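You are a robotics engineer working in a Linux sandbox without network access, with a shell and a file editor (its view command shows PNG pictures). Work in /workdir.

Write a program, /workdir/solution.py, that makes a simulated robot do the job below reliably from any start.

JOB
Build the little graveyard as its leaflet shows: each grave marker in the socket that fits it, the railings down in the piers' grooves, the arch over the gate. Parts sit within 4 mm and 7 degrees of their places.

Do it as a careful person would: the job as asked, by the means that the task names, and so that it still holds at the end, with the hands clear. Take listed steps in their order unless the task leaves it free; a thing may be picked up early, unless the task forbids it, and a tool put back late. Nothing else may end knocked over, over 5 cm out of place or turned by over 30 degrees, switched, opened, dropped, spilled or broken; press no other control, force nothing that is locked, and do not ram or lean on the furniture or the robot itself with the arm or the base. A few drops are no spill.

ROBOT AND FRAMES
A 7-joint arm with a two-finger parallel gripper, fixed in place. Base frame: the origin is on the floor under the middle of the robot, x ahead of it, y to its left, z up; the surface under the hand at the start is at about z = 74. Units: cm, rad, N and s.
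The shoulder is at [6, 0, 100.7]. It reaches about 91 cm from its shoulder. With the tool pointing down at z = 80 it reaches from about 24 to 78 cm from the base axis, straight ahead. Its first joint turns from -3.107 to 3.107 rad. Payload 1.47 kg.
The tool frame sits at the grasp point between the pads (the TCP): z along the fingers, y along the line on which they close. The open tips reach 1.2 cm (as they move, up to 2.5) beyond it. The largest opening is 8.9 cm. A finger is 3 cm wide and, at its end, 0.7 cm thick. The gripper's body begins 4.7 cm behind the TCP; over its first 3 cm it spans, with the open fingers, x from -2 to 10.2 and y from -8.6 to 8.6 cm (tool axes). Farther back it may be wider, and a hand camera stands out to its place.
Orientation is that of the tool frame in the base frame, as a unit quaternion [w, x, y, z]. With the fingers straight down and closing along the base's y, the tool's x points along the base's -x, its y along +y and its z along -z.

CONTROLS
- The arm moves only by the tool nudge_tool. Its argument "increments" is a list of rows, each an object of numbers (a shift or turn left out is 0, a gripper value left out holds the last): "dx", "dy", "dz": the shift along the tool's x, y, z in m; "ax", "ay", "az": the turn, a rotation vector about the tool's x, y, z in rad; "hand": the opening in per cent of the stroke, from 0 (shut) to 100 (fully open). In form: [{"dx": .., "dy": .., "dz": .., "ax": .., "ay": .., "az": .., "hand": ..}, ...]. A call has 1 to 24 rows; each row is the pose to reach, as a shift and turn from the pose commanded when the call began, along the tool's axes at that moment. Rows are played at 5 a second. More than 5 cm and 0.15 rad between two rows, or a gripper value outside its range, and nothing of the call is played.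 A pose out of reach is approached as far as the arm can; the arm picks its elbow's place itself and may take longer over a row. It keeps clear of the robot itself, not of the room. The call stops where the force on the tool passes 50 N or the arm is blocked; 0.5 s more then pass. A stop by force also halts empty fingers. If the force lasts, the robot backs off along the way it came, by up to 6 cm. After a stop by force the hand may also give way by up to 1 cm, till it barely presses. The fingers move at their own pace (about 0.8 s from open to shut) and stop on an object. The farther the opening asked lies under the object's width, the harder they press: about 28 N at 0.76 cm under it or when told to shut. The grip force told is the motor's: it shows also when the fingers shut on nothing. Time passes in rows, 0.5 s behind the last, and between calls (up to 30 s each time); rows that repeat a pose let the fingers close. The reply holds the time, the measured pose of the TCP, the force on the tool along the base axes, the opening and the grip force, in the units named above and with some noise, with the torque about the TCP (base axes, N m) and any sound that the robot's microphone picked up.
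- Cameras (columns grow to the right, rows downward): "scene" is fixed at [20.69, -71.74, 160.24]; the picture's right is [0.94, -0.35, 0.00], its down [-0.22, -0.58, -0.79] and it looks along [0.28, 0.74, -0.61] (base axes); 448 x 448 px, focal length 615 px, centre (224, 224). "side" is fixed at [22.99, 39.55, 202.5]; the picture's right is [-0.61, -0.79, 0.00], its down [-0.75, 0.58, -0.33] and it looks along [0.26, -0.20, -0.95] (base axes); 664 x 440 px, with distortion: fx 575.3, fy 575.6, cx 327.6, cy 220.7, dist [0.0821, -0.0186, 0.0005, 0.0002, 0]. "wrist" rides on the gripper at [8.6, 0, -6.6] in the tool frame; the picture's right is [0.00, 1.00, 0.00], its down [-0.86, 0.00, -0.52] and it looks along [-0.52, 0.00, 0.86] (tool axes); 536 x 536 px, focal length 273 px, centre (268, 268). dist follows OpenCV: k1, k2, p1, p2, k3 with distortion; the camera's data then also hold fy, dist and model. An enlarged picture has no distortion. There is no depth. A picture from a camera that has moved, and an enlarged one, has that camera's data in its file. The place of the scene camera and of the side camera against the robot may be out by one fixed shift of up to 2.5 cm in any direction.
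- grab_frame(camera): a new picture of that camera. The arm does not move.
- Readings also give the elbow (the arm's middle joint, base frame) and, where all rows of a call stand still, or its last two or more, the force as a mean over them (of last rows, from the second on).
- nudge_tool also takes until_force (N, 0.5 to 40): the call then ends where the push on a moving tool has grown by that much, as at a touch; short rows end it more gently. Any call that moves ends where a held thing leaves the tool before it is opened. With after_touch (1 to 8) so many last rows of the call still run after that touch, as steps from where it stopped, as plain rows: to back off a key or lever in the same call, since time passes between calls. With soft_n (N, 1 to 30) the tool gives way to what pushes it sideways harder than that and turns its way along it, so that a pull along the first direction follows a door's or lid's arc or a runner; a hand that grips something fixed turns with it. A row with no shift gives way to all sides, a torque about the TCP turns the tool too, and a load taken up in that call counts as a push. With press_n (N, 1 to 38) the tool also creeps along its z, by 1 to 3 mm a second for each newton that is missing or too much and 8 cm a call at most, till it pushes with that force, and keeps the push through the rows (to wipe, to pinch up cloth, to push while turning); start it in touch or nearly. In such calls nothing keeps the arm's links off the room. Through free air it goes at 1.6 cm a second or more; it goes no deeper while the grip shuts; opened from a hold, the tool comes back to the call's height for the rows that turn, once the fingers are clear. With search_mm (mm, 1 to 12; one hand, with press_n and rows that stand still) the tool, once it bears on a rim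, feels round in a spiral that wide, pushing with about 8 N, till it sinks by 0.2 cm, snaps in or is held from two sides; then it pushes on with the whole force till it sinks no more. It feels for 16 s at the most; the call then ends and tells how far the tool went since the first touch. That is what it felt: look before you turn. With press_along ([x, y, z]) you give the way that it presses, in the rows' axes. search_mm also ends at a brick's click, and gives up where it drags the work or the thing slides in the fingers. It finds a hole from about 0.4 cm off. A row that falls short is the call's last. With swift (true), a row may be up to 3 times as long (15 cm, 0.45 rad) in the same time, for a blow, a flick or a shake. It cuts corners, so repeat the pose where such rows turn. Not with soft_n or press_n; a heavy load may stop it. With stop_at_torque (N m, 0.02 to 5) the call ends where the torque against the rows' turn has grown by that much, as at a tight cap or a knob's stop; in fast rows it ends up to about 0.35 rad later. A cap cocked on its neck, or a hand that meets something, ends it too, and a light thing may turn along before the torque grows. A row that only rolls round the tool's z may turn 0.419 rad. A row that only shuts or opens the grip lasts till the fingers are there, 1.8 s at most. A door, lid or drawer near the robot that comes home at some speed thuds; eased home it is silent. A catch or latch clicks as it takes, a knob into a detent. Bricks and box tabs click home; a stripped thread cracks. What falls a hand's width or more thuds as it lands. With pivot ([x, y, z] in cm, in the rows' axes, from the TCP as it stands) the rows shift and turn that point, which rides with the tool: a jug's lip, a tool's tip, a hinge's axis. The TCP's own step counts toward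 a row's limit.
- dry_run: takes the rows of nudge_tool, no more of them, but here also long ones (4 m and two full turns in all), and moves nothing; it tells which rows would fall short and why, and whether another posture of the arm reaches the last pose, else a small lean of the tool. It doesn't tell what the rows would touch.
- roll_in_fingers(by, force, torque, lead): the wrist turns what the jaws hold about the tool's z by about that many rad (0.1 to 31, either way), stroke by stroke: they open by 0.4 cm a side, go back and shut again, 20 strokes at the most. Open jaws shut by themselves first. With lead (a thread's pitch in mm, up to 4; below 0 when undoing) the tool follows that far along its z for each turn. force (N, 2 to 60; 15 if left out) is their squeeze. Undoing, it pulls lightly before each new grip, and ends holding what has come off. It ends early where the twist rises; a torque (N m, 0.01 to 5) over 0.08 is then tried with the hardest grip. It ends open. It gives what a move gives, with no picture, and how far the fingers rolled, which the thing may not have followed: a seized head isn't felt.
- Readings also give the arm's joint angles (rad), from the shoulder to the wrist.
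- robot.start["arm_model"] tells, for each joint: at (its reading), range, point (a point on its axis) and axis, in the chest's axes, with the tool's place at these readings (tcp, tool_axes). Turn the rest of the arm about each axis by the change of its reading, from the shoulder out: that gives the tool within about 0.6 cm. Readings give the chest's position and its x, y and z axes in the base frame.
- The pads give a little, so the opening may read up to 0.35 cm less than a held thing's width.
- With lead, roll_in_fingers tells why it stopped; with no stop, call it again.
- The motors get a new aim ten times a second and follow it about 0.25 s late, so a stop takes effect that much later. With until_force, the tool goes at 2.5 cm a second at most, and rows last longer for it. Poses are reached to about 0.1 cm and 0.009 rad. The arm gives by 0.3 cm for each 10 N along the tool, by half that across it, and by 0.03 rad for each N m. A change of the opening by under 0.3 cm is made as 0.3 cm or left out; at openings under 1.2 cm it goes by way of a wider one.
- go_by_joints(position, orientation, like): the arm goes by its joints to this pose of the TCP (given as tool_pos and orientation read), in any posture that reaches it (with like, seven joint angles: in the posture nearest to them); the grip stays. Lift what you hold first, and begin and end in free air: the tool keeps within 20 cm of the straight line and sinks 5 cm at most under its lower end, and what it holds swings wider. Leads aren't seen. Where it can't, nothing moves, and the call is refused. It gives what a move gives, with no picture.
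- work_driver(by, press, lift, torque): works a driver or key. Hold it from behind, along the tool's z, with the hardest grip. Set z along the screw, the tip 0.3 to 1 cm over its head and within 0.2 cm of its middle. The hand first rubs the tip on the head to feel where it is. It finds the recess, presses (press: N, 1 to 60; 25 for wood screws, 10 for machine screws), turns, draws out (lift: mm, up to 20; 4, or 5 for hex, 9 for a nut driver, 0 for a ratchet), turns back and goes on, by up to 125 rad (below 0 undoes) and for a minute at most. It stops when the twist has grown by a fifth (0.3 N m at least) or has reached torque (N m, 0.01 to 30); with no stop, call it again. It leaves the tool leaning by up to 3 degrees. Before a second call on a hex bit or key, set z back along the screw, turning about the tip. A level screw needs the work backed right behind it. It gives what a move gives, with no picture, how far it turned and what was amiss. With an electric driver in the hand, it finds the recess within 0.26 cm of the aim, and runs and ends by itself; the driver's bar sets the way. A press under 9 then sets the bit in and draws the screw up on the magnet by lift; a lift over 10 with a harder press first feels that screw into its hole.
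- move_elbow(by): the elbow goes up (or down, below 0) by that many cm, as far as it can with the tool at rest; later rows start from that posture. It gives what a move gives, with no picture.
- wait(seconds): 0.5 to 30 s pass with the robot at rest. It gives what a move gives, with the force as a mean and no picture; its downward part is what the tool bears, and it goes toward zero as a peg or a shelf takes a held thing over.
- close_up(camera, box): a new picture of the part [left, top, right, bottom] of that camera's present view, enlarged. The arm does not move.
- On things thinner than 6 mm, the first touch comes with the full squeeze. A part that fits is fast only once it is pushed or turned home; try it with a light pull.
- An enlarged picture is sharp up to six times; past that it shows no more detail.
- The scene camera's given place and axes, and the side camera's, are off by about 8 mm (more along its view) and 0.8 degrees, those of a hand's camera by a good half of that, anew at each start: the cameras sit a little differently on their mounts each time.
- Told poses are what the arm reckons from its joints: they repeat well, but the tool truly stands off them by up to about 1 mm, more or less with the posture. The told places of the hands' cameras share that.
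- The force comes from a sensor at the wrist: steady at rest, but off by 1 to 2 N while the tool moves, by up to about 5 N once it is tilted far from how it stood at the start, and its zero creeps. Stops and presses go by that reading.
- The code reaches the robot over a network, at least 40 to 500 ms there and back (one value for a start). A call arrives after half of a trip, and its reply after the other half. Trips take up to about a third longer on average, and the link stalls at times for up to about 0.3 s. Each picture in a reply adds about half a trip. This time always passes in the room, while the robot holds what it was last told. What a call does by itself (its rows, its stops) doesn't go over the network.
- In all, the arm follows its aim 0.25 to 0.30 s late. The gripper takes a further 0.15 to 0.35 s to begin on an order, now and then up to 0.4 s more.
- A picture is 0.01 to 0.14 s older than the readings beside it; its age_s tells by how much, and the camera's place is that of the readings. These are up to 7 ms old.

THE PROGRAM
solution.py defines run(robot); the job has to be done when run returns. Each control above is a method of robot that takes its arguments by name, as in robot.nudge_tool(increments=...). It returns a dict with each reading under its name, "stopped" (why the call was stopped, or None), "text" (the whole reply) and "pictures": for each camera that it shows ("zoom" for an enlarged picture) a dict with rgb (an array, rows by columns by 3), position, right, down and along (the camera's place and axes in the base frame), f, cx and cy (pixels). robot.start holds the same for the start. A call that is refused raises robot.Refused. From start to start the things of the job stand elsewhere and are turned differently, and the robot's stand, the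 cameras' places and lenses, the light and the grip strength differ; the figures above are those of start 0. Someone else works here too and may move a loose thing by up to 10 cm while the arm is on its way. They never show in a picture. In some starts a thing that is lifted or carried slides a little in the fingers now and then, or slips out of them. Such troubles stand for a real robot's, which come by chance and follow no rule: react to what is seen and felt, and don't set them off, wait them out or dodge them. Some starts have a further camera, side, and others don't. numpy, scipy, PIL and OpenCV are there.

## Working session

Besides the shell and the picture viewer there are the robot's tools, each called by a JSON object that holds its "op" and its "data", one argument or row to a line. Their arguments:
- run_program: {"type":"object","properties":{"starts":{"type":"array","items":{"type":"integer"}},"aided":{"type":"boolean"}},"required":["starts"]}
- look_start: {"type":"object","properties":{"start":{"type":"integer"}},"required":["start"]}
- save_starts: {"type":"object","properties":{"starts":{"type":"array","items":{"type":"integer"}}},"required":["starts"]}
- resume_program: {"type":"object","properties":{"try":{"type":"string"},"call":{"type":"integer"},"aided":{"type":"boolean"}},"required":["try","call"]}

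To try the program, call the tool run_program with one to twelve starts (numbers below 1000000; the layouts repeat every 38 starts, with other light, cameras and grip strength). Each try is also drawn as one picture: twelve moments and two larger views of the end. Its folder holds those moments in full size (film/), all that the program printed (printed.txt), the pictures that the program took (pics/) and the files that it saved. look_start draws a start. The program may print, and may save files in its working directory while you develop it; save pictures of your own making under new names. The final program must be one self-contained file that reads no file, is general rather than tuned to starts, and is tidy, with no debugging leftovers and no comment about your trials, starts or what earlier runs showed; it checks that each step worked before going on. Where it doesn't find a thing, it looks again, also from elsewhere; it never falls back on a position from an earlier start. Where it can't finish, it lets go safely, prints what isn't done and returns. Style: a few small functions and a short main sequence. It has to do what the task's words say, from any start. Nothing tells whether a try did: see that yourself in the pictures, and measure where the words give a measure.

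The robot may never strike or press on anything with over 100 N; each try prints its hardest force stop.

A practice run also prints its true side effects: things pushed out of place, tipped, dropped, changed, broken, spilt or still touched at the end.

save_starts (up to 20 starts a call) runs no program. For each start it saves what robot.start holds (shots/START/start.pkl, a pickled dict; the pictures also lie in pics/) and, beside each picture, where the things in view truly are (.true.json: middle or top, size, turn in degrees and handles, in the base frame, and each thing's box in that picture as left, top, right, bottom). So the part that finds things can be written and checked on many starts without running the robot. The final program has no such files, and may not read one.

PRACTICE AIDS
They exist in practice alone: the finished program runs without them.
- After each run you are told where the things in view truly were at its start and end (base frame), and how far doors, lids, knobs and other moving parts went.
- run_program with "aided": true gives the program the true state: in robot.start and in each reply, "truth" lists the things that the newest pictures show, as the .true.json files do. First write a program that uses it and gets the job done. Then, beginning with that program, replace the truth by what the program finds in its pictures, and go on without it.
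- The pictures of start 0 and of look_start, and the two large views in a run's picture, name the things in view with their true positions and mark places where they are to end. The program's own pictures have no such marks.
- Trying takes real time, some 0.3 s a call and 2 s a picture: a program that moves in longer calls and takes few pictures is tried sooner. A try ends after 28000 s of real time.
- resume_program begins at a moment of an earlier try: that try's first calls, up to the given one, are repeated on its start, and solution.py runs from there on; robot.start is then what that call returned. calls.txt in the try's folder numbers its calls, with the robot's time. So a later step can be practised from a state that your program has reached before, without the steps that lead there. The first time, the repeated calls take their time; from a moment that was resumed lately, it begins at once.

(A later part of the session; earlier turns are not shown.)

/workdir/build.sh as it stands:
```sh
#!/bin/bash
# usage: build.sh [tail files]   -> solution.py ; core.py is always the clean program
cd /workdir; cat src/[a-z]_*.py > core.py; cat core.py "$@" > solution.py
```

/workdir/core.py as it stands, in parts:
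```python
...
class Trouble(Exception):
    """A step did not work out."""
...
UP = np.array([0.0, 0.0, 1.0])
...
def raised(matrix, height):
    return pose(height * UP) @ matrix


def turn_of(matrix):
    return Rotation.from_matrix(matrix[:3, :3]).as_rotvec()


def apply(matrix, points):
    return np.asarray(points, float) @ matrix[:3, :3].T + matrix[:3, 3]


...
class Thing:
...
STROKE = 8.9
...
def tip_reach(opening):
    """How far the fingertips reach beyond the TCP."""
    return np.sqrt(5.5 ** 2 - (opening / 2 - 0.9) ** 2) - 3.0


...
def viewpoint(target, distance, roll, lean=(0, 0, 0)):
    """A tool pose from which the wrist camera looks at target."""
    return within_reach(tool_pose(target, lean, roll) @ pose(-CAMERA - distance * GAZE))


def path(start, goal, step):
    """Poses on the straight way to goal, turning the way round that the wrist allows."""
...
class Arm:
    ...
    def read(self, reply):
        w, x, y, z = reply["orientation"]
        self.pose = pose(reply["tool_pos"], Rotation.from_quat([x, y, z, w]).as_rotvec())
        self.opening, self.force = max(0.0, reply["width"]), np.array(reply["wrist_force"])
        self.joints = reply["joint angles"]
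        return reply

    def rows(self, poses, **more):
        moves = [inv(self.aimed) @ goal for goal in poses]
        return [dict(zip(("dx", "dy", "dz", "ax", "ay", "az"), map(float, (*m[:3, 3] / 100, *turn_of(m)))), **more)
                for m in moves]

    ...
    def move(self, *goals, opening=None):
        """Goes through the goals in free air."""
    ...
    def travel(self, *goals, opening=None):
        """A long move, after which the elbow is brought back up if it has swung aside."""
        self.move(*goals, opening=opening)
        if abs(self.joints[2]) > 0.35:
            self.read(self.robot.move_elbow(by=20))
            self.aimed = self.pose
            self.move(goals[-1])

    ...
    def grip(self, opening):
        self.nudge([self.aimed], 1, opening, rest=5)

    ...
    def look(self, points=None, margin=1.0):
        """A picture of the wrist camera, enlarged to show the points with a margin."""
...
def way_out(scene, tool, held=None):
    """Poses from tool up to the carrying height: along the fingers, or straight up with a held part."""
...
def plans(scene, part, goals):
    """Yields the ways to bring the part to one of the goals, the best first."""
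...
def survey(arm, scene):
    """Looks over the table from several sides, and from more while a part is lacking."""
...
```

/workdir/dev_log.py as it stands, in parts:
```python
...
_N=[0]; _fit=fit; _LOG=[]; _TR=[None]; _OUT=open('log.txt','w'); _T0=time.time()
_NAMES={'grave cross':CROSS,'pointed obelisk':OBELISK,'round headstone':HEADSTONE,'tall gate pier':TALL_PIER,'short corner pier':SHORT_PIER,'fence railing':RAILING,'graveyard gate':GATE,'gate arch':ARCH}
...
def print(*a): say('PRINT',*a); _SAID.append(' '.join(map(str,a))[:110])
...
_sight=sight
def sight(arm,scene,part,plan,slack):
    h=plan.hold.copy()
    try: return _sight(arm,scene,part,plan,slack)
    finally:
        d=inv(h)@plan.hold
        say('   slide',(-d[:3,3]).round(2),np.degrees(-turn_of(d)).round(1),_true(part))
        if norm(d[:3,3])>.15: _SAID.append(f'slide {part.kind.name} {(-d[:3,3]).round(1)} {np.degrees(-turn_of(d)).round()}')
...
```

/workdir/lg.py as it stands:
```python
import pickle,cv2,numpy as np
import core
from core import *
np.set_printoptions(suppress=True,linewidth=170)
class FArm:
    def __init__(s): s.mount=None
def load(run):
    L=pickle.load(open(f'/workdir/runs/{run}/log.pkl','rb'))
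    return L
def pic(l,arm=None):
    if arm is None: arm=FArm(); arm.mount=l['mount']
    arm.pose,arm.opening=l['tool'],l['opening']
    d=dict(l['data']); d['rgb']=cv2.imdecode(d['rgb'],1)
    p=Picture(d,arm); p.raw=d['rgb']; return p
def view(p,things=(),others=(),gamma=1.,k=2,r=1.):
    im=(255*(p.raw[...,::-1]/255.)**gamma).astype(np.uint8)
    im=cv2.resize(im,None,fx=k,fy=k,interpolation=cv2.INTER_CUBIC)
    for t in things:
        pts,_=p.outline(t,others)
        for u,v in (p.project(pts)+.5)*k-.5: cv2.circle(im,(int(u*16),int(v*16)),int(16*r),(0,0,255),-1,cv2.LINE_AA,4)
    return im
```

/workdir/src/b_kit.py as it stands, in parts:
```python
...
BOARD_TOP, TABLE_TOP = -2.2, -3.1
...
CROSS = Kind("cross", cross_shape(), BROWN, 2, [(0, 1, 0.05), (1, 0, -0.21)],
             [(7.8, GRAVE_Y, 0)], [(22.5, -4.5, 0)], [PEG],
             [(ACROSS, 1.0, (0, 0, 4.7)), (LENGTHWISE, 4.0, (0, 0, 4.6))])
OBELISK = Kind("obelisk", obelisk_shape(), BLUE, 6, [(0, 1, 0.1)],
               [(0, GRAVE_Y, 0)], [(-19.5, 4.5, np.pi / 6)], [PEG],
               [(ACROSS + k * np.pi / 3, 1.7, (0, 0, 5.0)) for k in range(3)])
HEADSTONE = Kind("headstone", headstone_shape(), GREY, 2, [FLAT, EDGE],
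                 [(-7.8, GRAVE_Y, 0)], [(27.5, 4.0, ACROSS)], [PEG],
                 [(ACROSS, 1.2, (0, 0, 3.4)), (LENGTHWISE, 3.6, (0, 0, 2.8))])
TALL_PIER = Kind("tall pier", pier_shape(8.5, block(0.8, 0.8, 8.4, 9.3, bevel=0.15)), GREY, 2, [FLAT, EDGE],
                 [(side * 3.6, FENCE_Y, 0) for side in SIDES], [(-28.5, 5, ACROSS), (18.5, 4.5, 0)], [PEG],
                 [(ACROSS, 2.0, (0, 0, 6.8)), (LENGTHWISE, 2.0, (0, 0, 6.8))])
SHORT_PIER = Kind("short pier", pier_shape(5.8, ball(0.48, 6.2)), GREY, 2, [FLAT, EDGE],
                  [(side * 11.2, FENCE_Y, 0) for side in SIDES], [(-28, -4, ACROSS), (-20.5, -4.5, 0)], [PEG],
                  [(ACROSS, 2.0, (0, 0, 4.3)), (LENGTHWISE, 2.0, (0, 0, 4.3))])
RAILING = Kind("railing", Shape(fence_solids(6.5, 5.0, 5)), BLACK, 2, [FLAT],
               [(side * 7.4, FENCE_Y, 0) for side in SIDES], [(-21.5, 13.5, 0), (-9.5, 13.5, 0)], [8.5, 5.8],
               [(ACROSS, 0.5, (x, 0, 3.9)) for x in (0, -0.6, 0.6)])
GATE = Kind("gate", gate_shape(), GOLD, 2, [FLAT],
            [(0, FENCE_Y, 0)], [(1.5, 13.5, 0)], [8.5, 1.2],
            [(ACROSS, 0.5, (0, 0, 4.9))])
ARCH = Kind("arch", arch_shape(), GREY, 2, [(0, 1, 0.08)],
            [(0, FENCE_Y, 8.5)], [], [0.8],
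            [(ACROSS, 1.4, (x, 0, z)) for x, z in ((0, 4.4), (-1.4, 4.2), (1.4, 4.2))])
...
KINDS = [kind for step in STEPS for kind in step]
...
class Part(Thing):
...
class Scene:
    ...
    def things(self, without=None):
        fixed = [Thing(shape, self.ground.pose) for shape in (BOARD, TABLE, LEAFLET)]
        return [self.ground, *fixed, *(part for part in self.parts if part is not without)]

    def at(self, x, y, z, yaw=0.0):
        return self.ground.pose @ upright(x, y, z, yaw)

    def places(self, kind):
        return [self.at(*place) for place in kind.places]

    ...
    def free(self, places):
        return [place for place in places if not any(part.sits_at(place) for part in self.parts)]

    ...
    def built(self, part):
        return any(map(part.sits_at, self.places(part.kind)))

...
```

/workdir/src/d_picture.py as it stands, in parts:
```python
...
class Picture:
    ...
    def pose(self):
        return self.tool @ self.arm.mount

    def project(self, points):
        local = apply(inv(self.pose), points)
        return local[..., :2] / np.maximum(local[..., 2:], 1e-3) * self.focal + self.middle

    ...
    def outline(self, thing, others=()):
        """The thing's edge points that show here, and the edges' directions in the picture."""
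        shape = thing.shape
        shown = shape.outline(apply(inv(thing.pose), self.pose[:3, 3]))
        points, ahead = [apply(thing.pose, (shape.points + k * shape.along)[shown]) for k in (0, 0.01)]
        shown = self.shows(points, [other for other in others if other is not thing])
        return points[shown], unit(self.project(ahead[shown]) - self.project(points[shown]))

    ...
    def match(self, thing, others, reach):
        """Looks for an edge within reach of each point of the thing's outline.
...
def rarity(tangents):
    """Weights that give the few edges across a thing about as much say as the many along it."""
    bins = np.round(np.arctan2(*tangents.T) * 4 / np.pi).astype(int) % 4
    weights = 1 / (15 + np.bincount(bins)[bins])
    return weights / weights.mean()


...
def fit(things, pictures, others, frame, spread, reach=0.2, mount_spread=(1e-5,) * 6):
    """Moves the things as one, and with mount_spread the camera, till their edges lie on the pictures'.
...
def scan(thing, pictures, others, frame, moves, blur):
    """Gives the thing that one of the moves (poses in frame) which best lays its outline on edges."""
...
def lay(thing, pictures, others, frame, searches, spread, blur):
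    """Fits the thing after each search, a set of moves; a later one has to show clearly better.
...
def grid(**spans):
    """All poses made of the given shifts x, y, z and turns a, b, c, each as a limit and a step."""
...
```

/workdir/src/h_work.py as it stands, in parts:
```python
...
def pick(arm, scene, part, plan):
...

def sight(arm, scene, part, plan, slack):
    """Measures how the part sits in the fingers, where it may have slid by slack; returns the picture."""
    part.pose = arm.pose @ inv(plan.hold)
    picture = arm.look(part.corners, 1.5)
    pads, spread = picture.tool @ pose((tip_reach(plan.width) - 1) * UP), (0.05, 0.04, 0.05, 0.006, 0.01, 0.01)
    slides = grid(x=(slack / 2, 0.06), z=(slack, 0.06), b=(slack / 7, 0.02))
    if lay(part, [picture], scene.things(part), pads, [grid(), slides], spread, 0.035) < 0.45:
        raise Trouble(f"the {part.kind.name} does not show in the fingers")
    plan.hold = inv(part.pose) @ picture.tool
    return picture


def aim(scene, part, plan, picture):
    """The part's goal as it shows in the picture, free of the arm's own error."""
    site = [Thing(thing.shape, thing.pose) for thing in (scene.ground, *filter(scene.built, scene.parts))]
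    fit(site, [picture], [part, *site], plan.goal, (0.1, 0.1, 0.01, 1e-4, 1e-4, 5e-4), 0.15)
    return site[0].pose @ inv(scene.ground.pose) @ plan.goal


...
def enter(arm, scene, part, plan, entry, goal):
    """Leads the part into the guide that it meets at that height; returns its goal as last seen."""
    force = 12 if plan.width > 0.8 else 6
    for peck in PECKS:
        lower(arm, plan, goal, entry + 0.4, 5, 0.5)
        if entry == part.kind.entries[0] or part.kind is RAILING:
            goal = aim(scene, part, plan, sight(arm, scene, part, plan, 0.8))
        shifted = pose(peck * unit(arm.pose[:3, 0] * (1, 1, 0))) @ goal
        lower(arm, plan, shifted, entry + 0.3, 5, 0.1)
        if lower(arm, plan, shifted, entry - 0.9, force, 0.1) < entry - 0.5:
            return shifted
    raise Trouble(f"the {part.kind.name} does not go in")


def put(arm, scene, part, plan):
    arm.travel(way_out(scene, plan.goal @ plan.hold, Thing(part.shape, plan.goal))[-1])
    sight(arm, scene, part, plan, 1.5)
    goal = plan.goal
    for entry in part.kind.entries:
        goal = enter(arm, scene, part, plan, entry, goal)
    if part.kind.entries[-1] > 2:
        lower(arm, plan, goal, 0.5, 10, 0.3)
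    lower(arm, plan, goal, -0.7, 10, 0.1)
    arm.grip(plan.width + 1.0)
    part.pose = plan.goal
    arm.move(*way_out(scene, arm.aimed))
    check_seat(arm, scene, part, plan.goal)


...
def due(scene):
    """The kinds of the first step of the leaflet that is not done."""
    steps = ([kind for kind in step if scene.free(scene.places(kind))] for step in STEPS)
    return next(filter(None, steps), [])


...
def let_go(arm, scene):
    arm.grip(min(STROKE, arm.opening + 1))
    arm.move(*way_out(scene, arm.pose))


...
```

View /workdir/v/a.png

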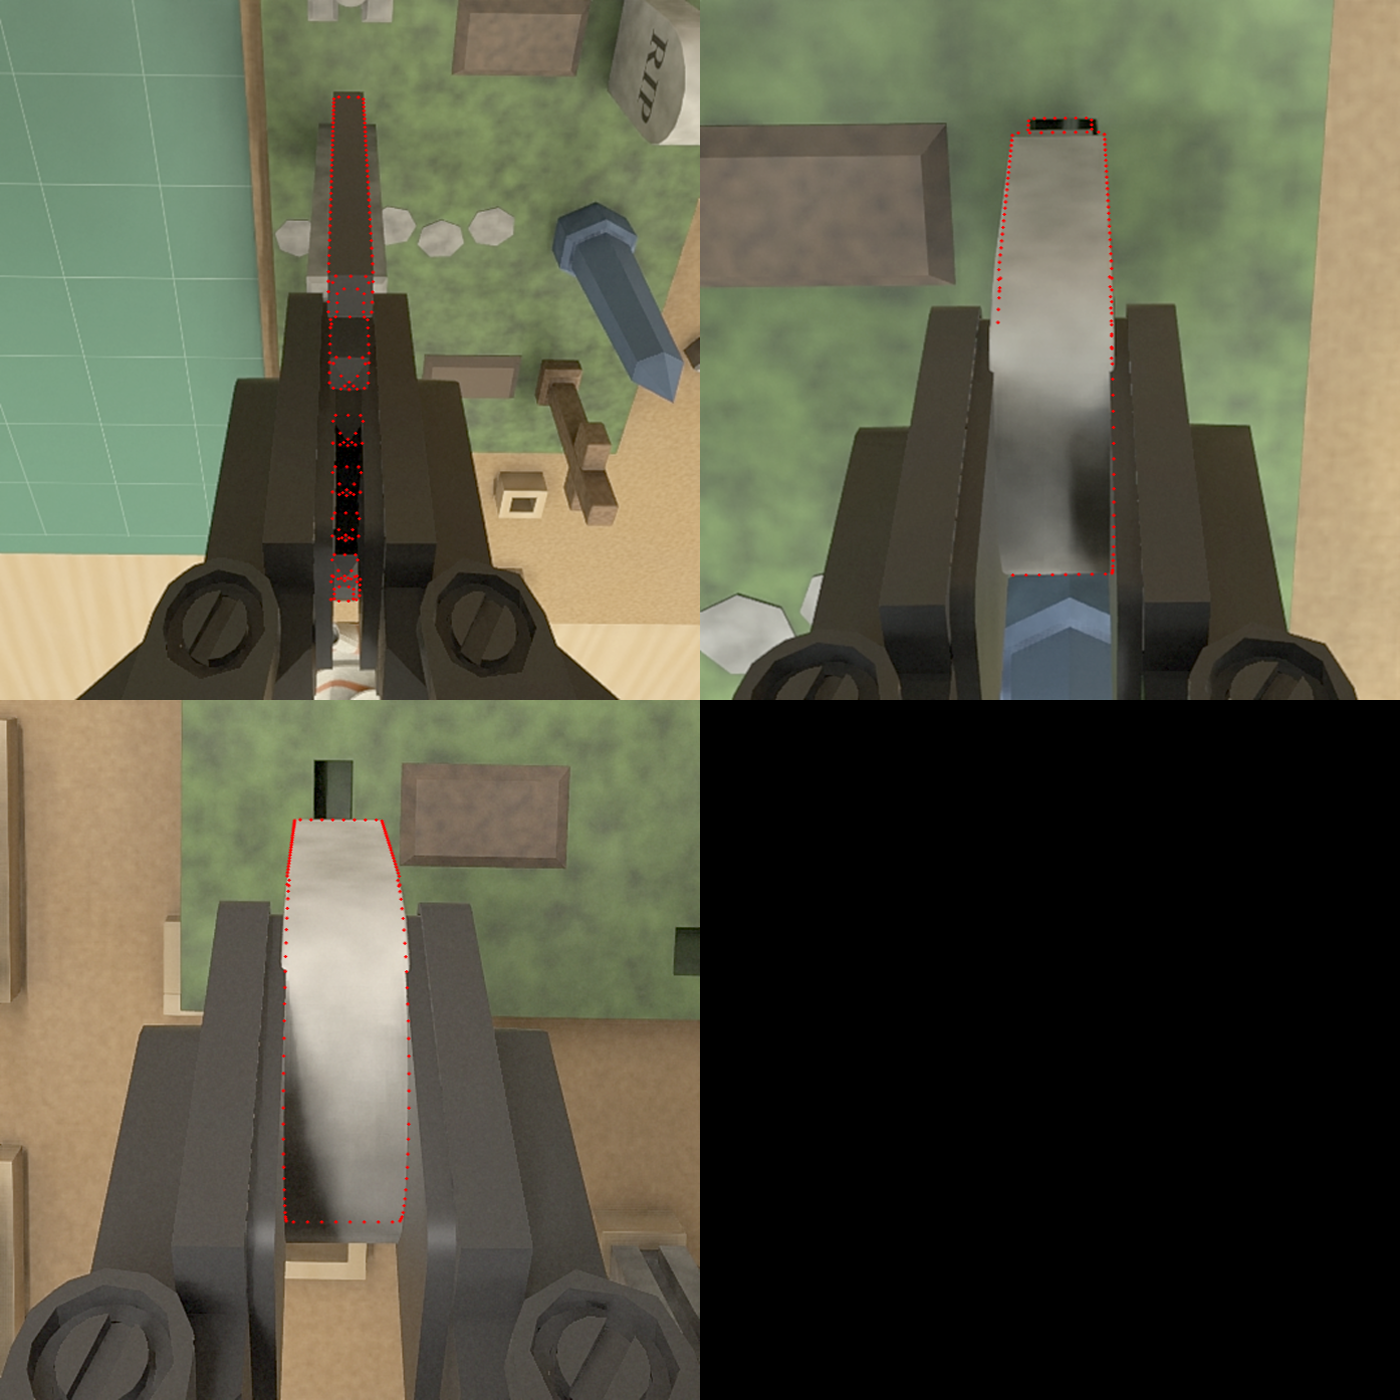

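```bash
cd /workdir && cat > t15v.py <<'E'
if (run,i) in [('014_start7',29)]:
    pts,tg=P.outline(part,sc.things()); print(np.c_[P.project(pts),tg,rarity(tg)][abs(tg[:,0])>.7].round(1))
    q=replace(part); scan(q,[P],sc.things(),pads,raised(grid(z=(0.8,0.04),b=(0.2,0.01)),0.7),.035); d=inv(pads)@q.pose@inv(part.pose)@pads; print(d[:3,3],turn_of(d))
    cv2.imwrite('v/a.png',np.hstack([view(P,[part],k=1.3),view(P,[q],k=1.3)]))
s=1
E
python t15.py 1 | grep -v slide
```

```text
[[291.9 102.1  -1.   -0.    2.7]
 [283.1 102.   -1.   -0.    2.7]
 [274.4 101.9  -1.   -0.    2.7]
 [265.6 101.7  -1.   -0.    2.7]
 [256.9 101.6  -1.   -0.    2.7]
 [248.1 101.5  -1.   -0.    2.7]
 [239.4 101.4  -1.   -0.    2.7]
 [230.6 101.3  -1.   -0.    2.7]
 [304.6 435.   -1.   -0.    2.7]
 [293.  434.9  -1.   -0.    2.7]
 [281.3 434.8  -1.   -0.    2.7]
 [269.6 434.7  -1.   -0.    2.7]
 [257.9 434.6  -1.   -0.    2.7]
 [246.2 434.5  -1.   -0.    2.7]
 [234.6 434.4  -1.   -0.    2.7]
 [222.9 434.3  -1.   -0.    2.7]]
[ 0.   -0.    0.98] [-0.  0. -0.]
True 66 rms [0.12  0.048 0.398 1.459 1.   ] min share 1.0
```

```bash
cd /workdir && cat > t16.py <<'E'
from lg import *
K={k.name:k for k in KINDS}
N={'grave cross':CROSS,'pointed obelisk':OBELISK,'round headstone':HEADSTONE,'tall gate pier':TALL_PIER,'short corner pier':SHORT_PIER,'fence railing':RAILING,'graveyard gate':GATE,'gate arch':ARCH}
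D=pickle.load(open('/tmp/sights.pkl','rb'))
R={}
for run,i,l,g,name,before,others,first in D:
    k=K[name]; part=Part(k.shape,before,k)
    if not first: continue
    t=min([t for t in l['truth'] if N.get(t['name']) is k],key=lambda t:norm(np.array(t['centre'])-part.centre))
    if norm(np.array(t['centre'])-part.centre-[0,0,{'railing':-.155,'gate':-.155}.get(name,0)])>.15: continue
    P=pic(l); pads=P.tool@pose((tip_reach(l['opening'])-1)*UP)
    fit([part],[P],[],pads,(0.03,0.04,0.03,0.006,0.01,0.01),.1)
    pts,pl,clear,w,px=P.match(part,[],.06)
    loc=apply(inv(part.pose),pts); n=pl@part.pose[:3,:3]; miss=-((pts-P.pose[:3,3])*pl).sum(1)
    for p,nn,m,c in zip(loc,n,miss,clear):
        if c>.8 and abs(nn[1])>.8 and abs(p[1])>.15: R.setdefault(name,{}).setdefault((round(abs(p[1]),2) if name!='obelisk' else 0,round(p[2]/1.7)*1.7),[]).append(m*np.sign(nn[1]*p[1]))
for n,v in R.items():
    print(n,{(float(k[0]),round(k[1],1)):round(float(np.mean(x)),3) for k,x in sorted(v.items()) if len(x)>40})
E
python t16.py
```

```text
cross {(0.45, 5.1): -0.003, (0.5, 1.7): -0.0, (0.5, 3.4): -0.013, (0.5, 5.1): -0.017, (0.5, 6.8): -0.008, (0.55, -1.7): 0.003, (0.55, 0.0): 0.0, (0.6, 0.0): -0.004, (0.8, 0.0): 0.003}
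headstone {(0.4, -1.7): -0.007, (0.45, -1.7): 0.005, (0.57, 3.4): 0.024, (0.57, 5.1): -0.003, (0.58, 3.4): 0.029, (0.58, 5.1): -0.002, (0.6, 0.0): 0.003, (0.6, 1.7): 0.001, (0.6, 3.4): 0.005}
tall pier {(0.25, 8.5): 0.012, (0.29, 0.0): -0.001, (0.29, 1.7): -0.004, (0.29, 3.4): -0.005, (0.29, 5.1): -0.004, (0.29, 6.8): -0.004, (0.29, 8.5): 0.002, (0.35, 8.5): -0.003, (0.36, 8.5): 0.011, (0.4, 8.5): 0.001, (0.41, 8.5): -0.003, (0.6, -1.7): 0.003, (0.88, 8.5): 0.003, (0.94, 8.5): -0.002, (1.0, 0.0): 0.002, (1.0, 1.7): 0.001, (1.0, 3.4): 0.0, (1.0, 5.1): -0.002, (1.0, 6.8): 0.013, (1.0, 8.5): -0.024}
railing {(0.15, 5.1): 0.013, (0.18, 5.1): 0.004, (0.19, 5.1): -0.003, (0.22, 0.0): -0.005, (0.22, 1.7): 0.001, (0.22, 3.4): 0.008, (0.23, 0.0): -0.011, (0.23, 3.4): 0.003, (0.23, 5.1): -0.011, (0.25, 0.0): -0.003, (0.25, 1.7): 0.001, (0.25, 3.4): 0.0, (0.25, 5.1): -0.001}
obelisk {(0.0, -1.7): 0.007, (0.0, 0.0): 0.012, (0.0, 1.7): -0.001, (0.0, 3.4): -0.009, (0.0, 5.1): -0.01, (0.0, 6.8): 0.003, (0.0, 8.5): -0.004}
short pier {(0.29, 0.0): 0.001, (0.29, 1.7): -0.003, (0.29, 3.4): -0.004, (0.29, 5.1): -0.003, (0.35, 5.1): -0.005, (0.41, 5.1): -0.002, (0.44, 6.8): -0.005, (0.6, -1.7): 0.003, (0.6, 0.0): -0.0, (0.88, 5.1): 0.005, (1.0, 0.0): 0.003, (1.0, 1.7): 0.002, (1.0, 3.4): 0.002, (1.0, 5.1): -0.014}
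gate {(0.22, 1.7): 0.009, (0.23, 0.0): -0.003, (0.23, 6.8): -0.03, (0.25, 0.0): 0.003, (0.25, 1.7): 0.001, (0.25, 3.4): 0.0, (0.25, 5.1): 0.003, (0.25, 6.8): -0.003, (0.26, -1.7): -0.005, (0.26, 0.0): -0.0}
arch {(0.18, 5.1): 0.013, (0.18, 6.8): 0.014, (0.19, 5.1): 0.014, (0.19, 6.8): 0.009, (0.7, 1.7): -0.006, (0.7, 3.4): -0.005, (0.7, 5.1): -0.003, (0.88, 1.7): 0.016, (1.0, 0.0): -0.002, (1.0, 1.7): 0.009}
```

```bash
cd /workdir && cat > t15v.py <<'E'
s=lay(part,[P],sc.things(),pads,[grid(),raised(grid(z=(0.8,0.05),b=(0.2,0.015)),0.7)],(0.03,0.04,0.1,0.006,0.01,0.01),0.06)
E
python t15.py | grep -v -E "start12|start10 5"; echo; cat > t15v.py <<'E'
s=lay(part,[P],sc.things(),pads,[grid(),raised(grid(z=(0.8,0.05),b=(0.2,0.015)),0.7)],(0.03,0.04,0.1,0.006,0.01,0.01),0.09)
E
python t15.py | grep -v -E "start12|start10 5"
```

```text
012_start2 67 gate False slide [-0.2  -0.03 -0.  ] 0 err [-0.18 -0.04  0.04] 0.3 share 0.78
013_start6 30 headstone False slide [0.1  0.06 0.94] 2 err [ 0.16  0.1  -0.28] 5.9 share 0.84
013_start7 53 headstone False slide [0.01 0.05 0.72] 0 err [-0.01  0.06  0.18] 0.5 share 0.98
014_start14 20 cross False slide [ 0.18 -0.02 -0.16] 0 err [ 0.17 -0.01 -0.08] 0.2 share 0.89
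014_start16 19 cross True slide [ 0.03 -0.06 -0.21] 0 err [ 0.01 -0.06 -0.21] 0.2 share 0.78
014_start16 56 railing False slide [ 0.22  0.03 -0.09] 0 err [ 0.2   0.06 -0.05] 0.3 share 0.74
014_start16 57 railing False slide [ 0.19  0.06 -0.19] 0 err [ 0.17  0.08 -0.15] 0.2 share 0.69
False 120 rms [0.062 0.049 0.068 0.368 0.832] min share 0.59
True 66 rms [0.105 0.052 0.13  0.691 0.842] min share 0.64

012_start2 67 gate False slide [-0.2  -0.03 -0.  ] 0 err [-0.18 -0.04  0.04] 0.3 share 0.78
013_start6 30 headstone False slide [0.1  0.06 0.94] 2 err [ 0.14  0.11 -0.24] 5.7 share 0.86
013_start7 52 headstone False slide [0.03 0.01 0.69] 0 err [-0.    0.01  0.18] 0.8 share 0.97
013_start7 53 headstone False slide [0.01 0.05 0.72] 0 err [-0.01  0.06  0.18] 0.5 share 0.98
014_start14 20 cross False slide [ 0.18 -0.02 -0.16] 0 err [ 0.17 -0.01 -0.09] 0.2 share 0.9
014_start16 19 cross True slide [ 0.03 -0.06 -0.21] 0 err [ 0.01 -0.06 -0.22] 0.2 share 0.79
014_start16 30 headstone False slide [-0.16 -0.    1.04] 2 err [-0.08  0.01 -0.18] 2.2 share 1.0
014_start16 56 railing False slide [ 0.22  0.03 -0.09] 0 err [ 0.2   0.06 -0.05] 0.3 share 0.74
014_start16 57 railing False slide [ 0.19  0.06 -0.19] 0 err [ 0.17  0.08 -0.14] 0.2 share 0.68
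False 120 rms [0.062 0.05  0.068 0.368 0.833] min share 0.6
True 66 rms [0.105 0.053 0.131 0.675 0.842] min share 0.64
```

```bash
cd /workdir && python - <<'E'
def sub(f,a,b):
    s=open(f).read(); assert s.count(a)==1,(f,a,s.count(a)); open(f,'w').write(s.replace(a,b))
s=open('src/h_work.py').read()
a=s.index('def sight('); b=s.index('def aim(')
s=s[:a]+'''def sight(arm, scene, part, plan):
    """Measures how the part sits in the fingers, where it may have slid down and turned; returns the picture."""
    part.pose = arm.pose @ inv(plan.hold)
    picture = arm.look(part.corners, 1.5)
    pads = arm.pose @ pose((tip_reach(plan.width) - 1) * UP, (0, np.arctan2(-arm.pose[2, 0], -arm.pose[2, 2]), 0))
    slides, spread = raised(grid(z=(1, 0.05), b=(0.2, 0.015)), 0.5), (0.03, 0.04, 0.1, 0.006, 0.01, 0.01)
    if lay(part, [picture], scene.things(part), pads, [grid(), slides], spread, 0.06) < 0.4:
        raise Trouble(f"the {part.kind.name} does not show in the fingers")
    plan.hold = inv(part.pose) @ picture.tool
    return picture


'''+s[b:]
s=s.replace('sight(arm, scene, part, plan, 0.8)','sight(arm, scene, part, plan)').replace('sight(arm, scene, part, plan, 1.5)','sight(arm, scene, part, plan)')
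open('src/h_work.py','w').write(s)
s=open('dev_log.py').read()
s=s.replace('def sight(arm,scene,part,plan,slack):','def sight(arm,scene,part,plan):').replace('_sight(arm,scene,part,plan,slack)','_sight(arm,scene,part,plan)')
open('dev_log.py','w').write(s)
E
cat > dev_drop.py <<'E'


def _drop(arm,scene,part,plan,rng):
    """practice only: let go of the held part somewhere on its way"""
    top=way_out(scene, plan.goal @ plan.hold, Thing(part.shape, plan.goal))[-1]
    if rng.random()<.4:
        arm.move(pose((*rng.normal(0,.4,2),-rng.uniform(0,5)),(0,0,0))@arm.aimed@pose(turn=rng.normal(0,.05,3)))
        arm.grip(plan.width+1.5)
    else:
        way=path(arm.aimed,top,3.5); n=rng.integers(len(way))
        poses=way[:n+4]; rows=arm.rows(poses)[:24]
        for r in rows[max(0,min(n,20)-1):]: r['hand']=float(min(100,100*(plan.width+1.5)/STROKE))
        arm.read(arm.robot.nudge_tool(increments=rows)); arm.aimed=arm.pose
        arm.grip(plan.width+1.5)
def build(arm,scene):
    rng=np.random.default_rng(int(abs(scene.grass).sum()*1e6))
    for tries in range(3):
        try: survey(arm,scene); break
        except Trouble as t: print(t)
    first=rng.choice([0,0,3,5,7,7]); n=0
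    home={p:p.pose for p in scene.parts}; dropped=[]
    while due(scene) and len(dropped)<4:
        part=[p for p in scene.parts if p.kind in due(scene) and not scene.built(p)][0]
        plan=next(plans(scene,part,scene.free(scene.places(part.kind))))
        try:
            pick(arm,scene,part,plan)
            if n<first: put(arm,scene,part,plan)
            else: _drop(arm,scene,part,plan,rng); dropped.append(part)
        except Trouble as t:
            print(t); dropped.append(part); let_go(arm,scene)
        part.pose=plan.goal; n+=1
    for p in dropped: p.pose=home[p]
    arm.move(way_out(scene,arm.pose)[-1])
    print('DROPPED at call',_N[0])
    pics=[]
    for number, x in enumerate((-21, 0, 21)):
        for roll in (-1.5,0,1.5)[::1 - number % 2 * 2]:
            arm.travel(viewpoint(scene.at(x, 3, BOARD_TOP)[:3, 3], 35, roll), opening=STROKE); pics.append(arm.look())
    _LOG[-1]['scene']=(scene.ground.pose,scene.grass,9,[(p.kind.name,p.pose) for p in scene.parts]); _LOG[-1]['final']=True
    T={}
    for l in _LOG[-9:]:
        for t in l['truth']: T[tuple(t['centre'])]=t
    for t in T.values():
        k=_NAMES.get(t['name'])
        if k and not any(norm(p.centre-t['centre'])<.5 and p.kind is k for p in scene.parts):
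            print(k.name,t['centre'],t['tilt'])
            c=np.array(t['centre'])+rng.normal(0,.5,3)
            for roll in (-2.1,-.7,.7,2.1):
                arm.travel(viewpoint(c,30,roll)); arm.look(c[None],7); _LOG[-1]['close']=t
E
./build.sh dev_log.py dev_drop.py && python -c "import solution"
```

```text
(no output)
```

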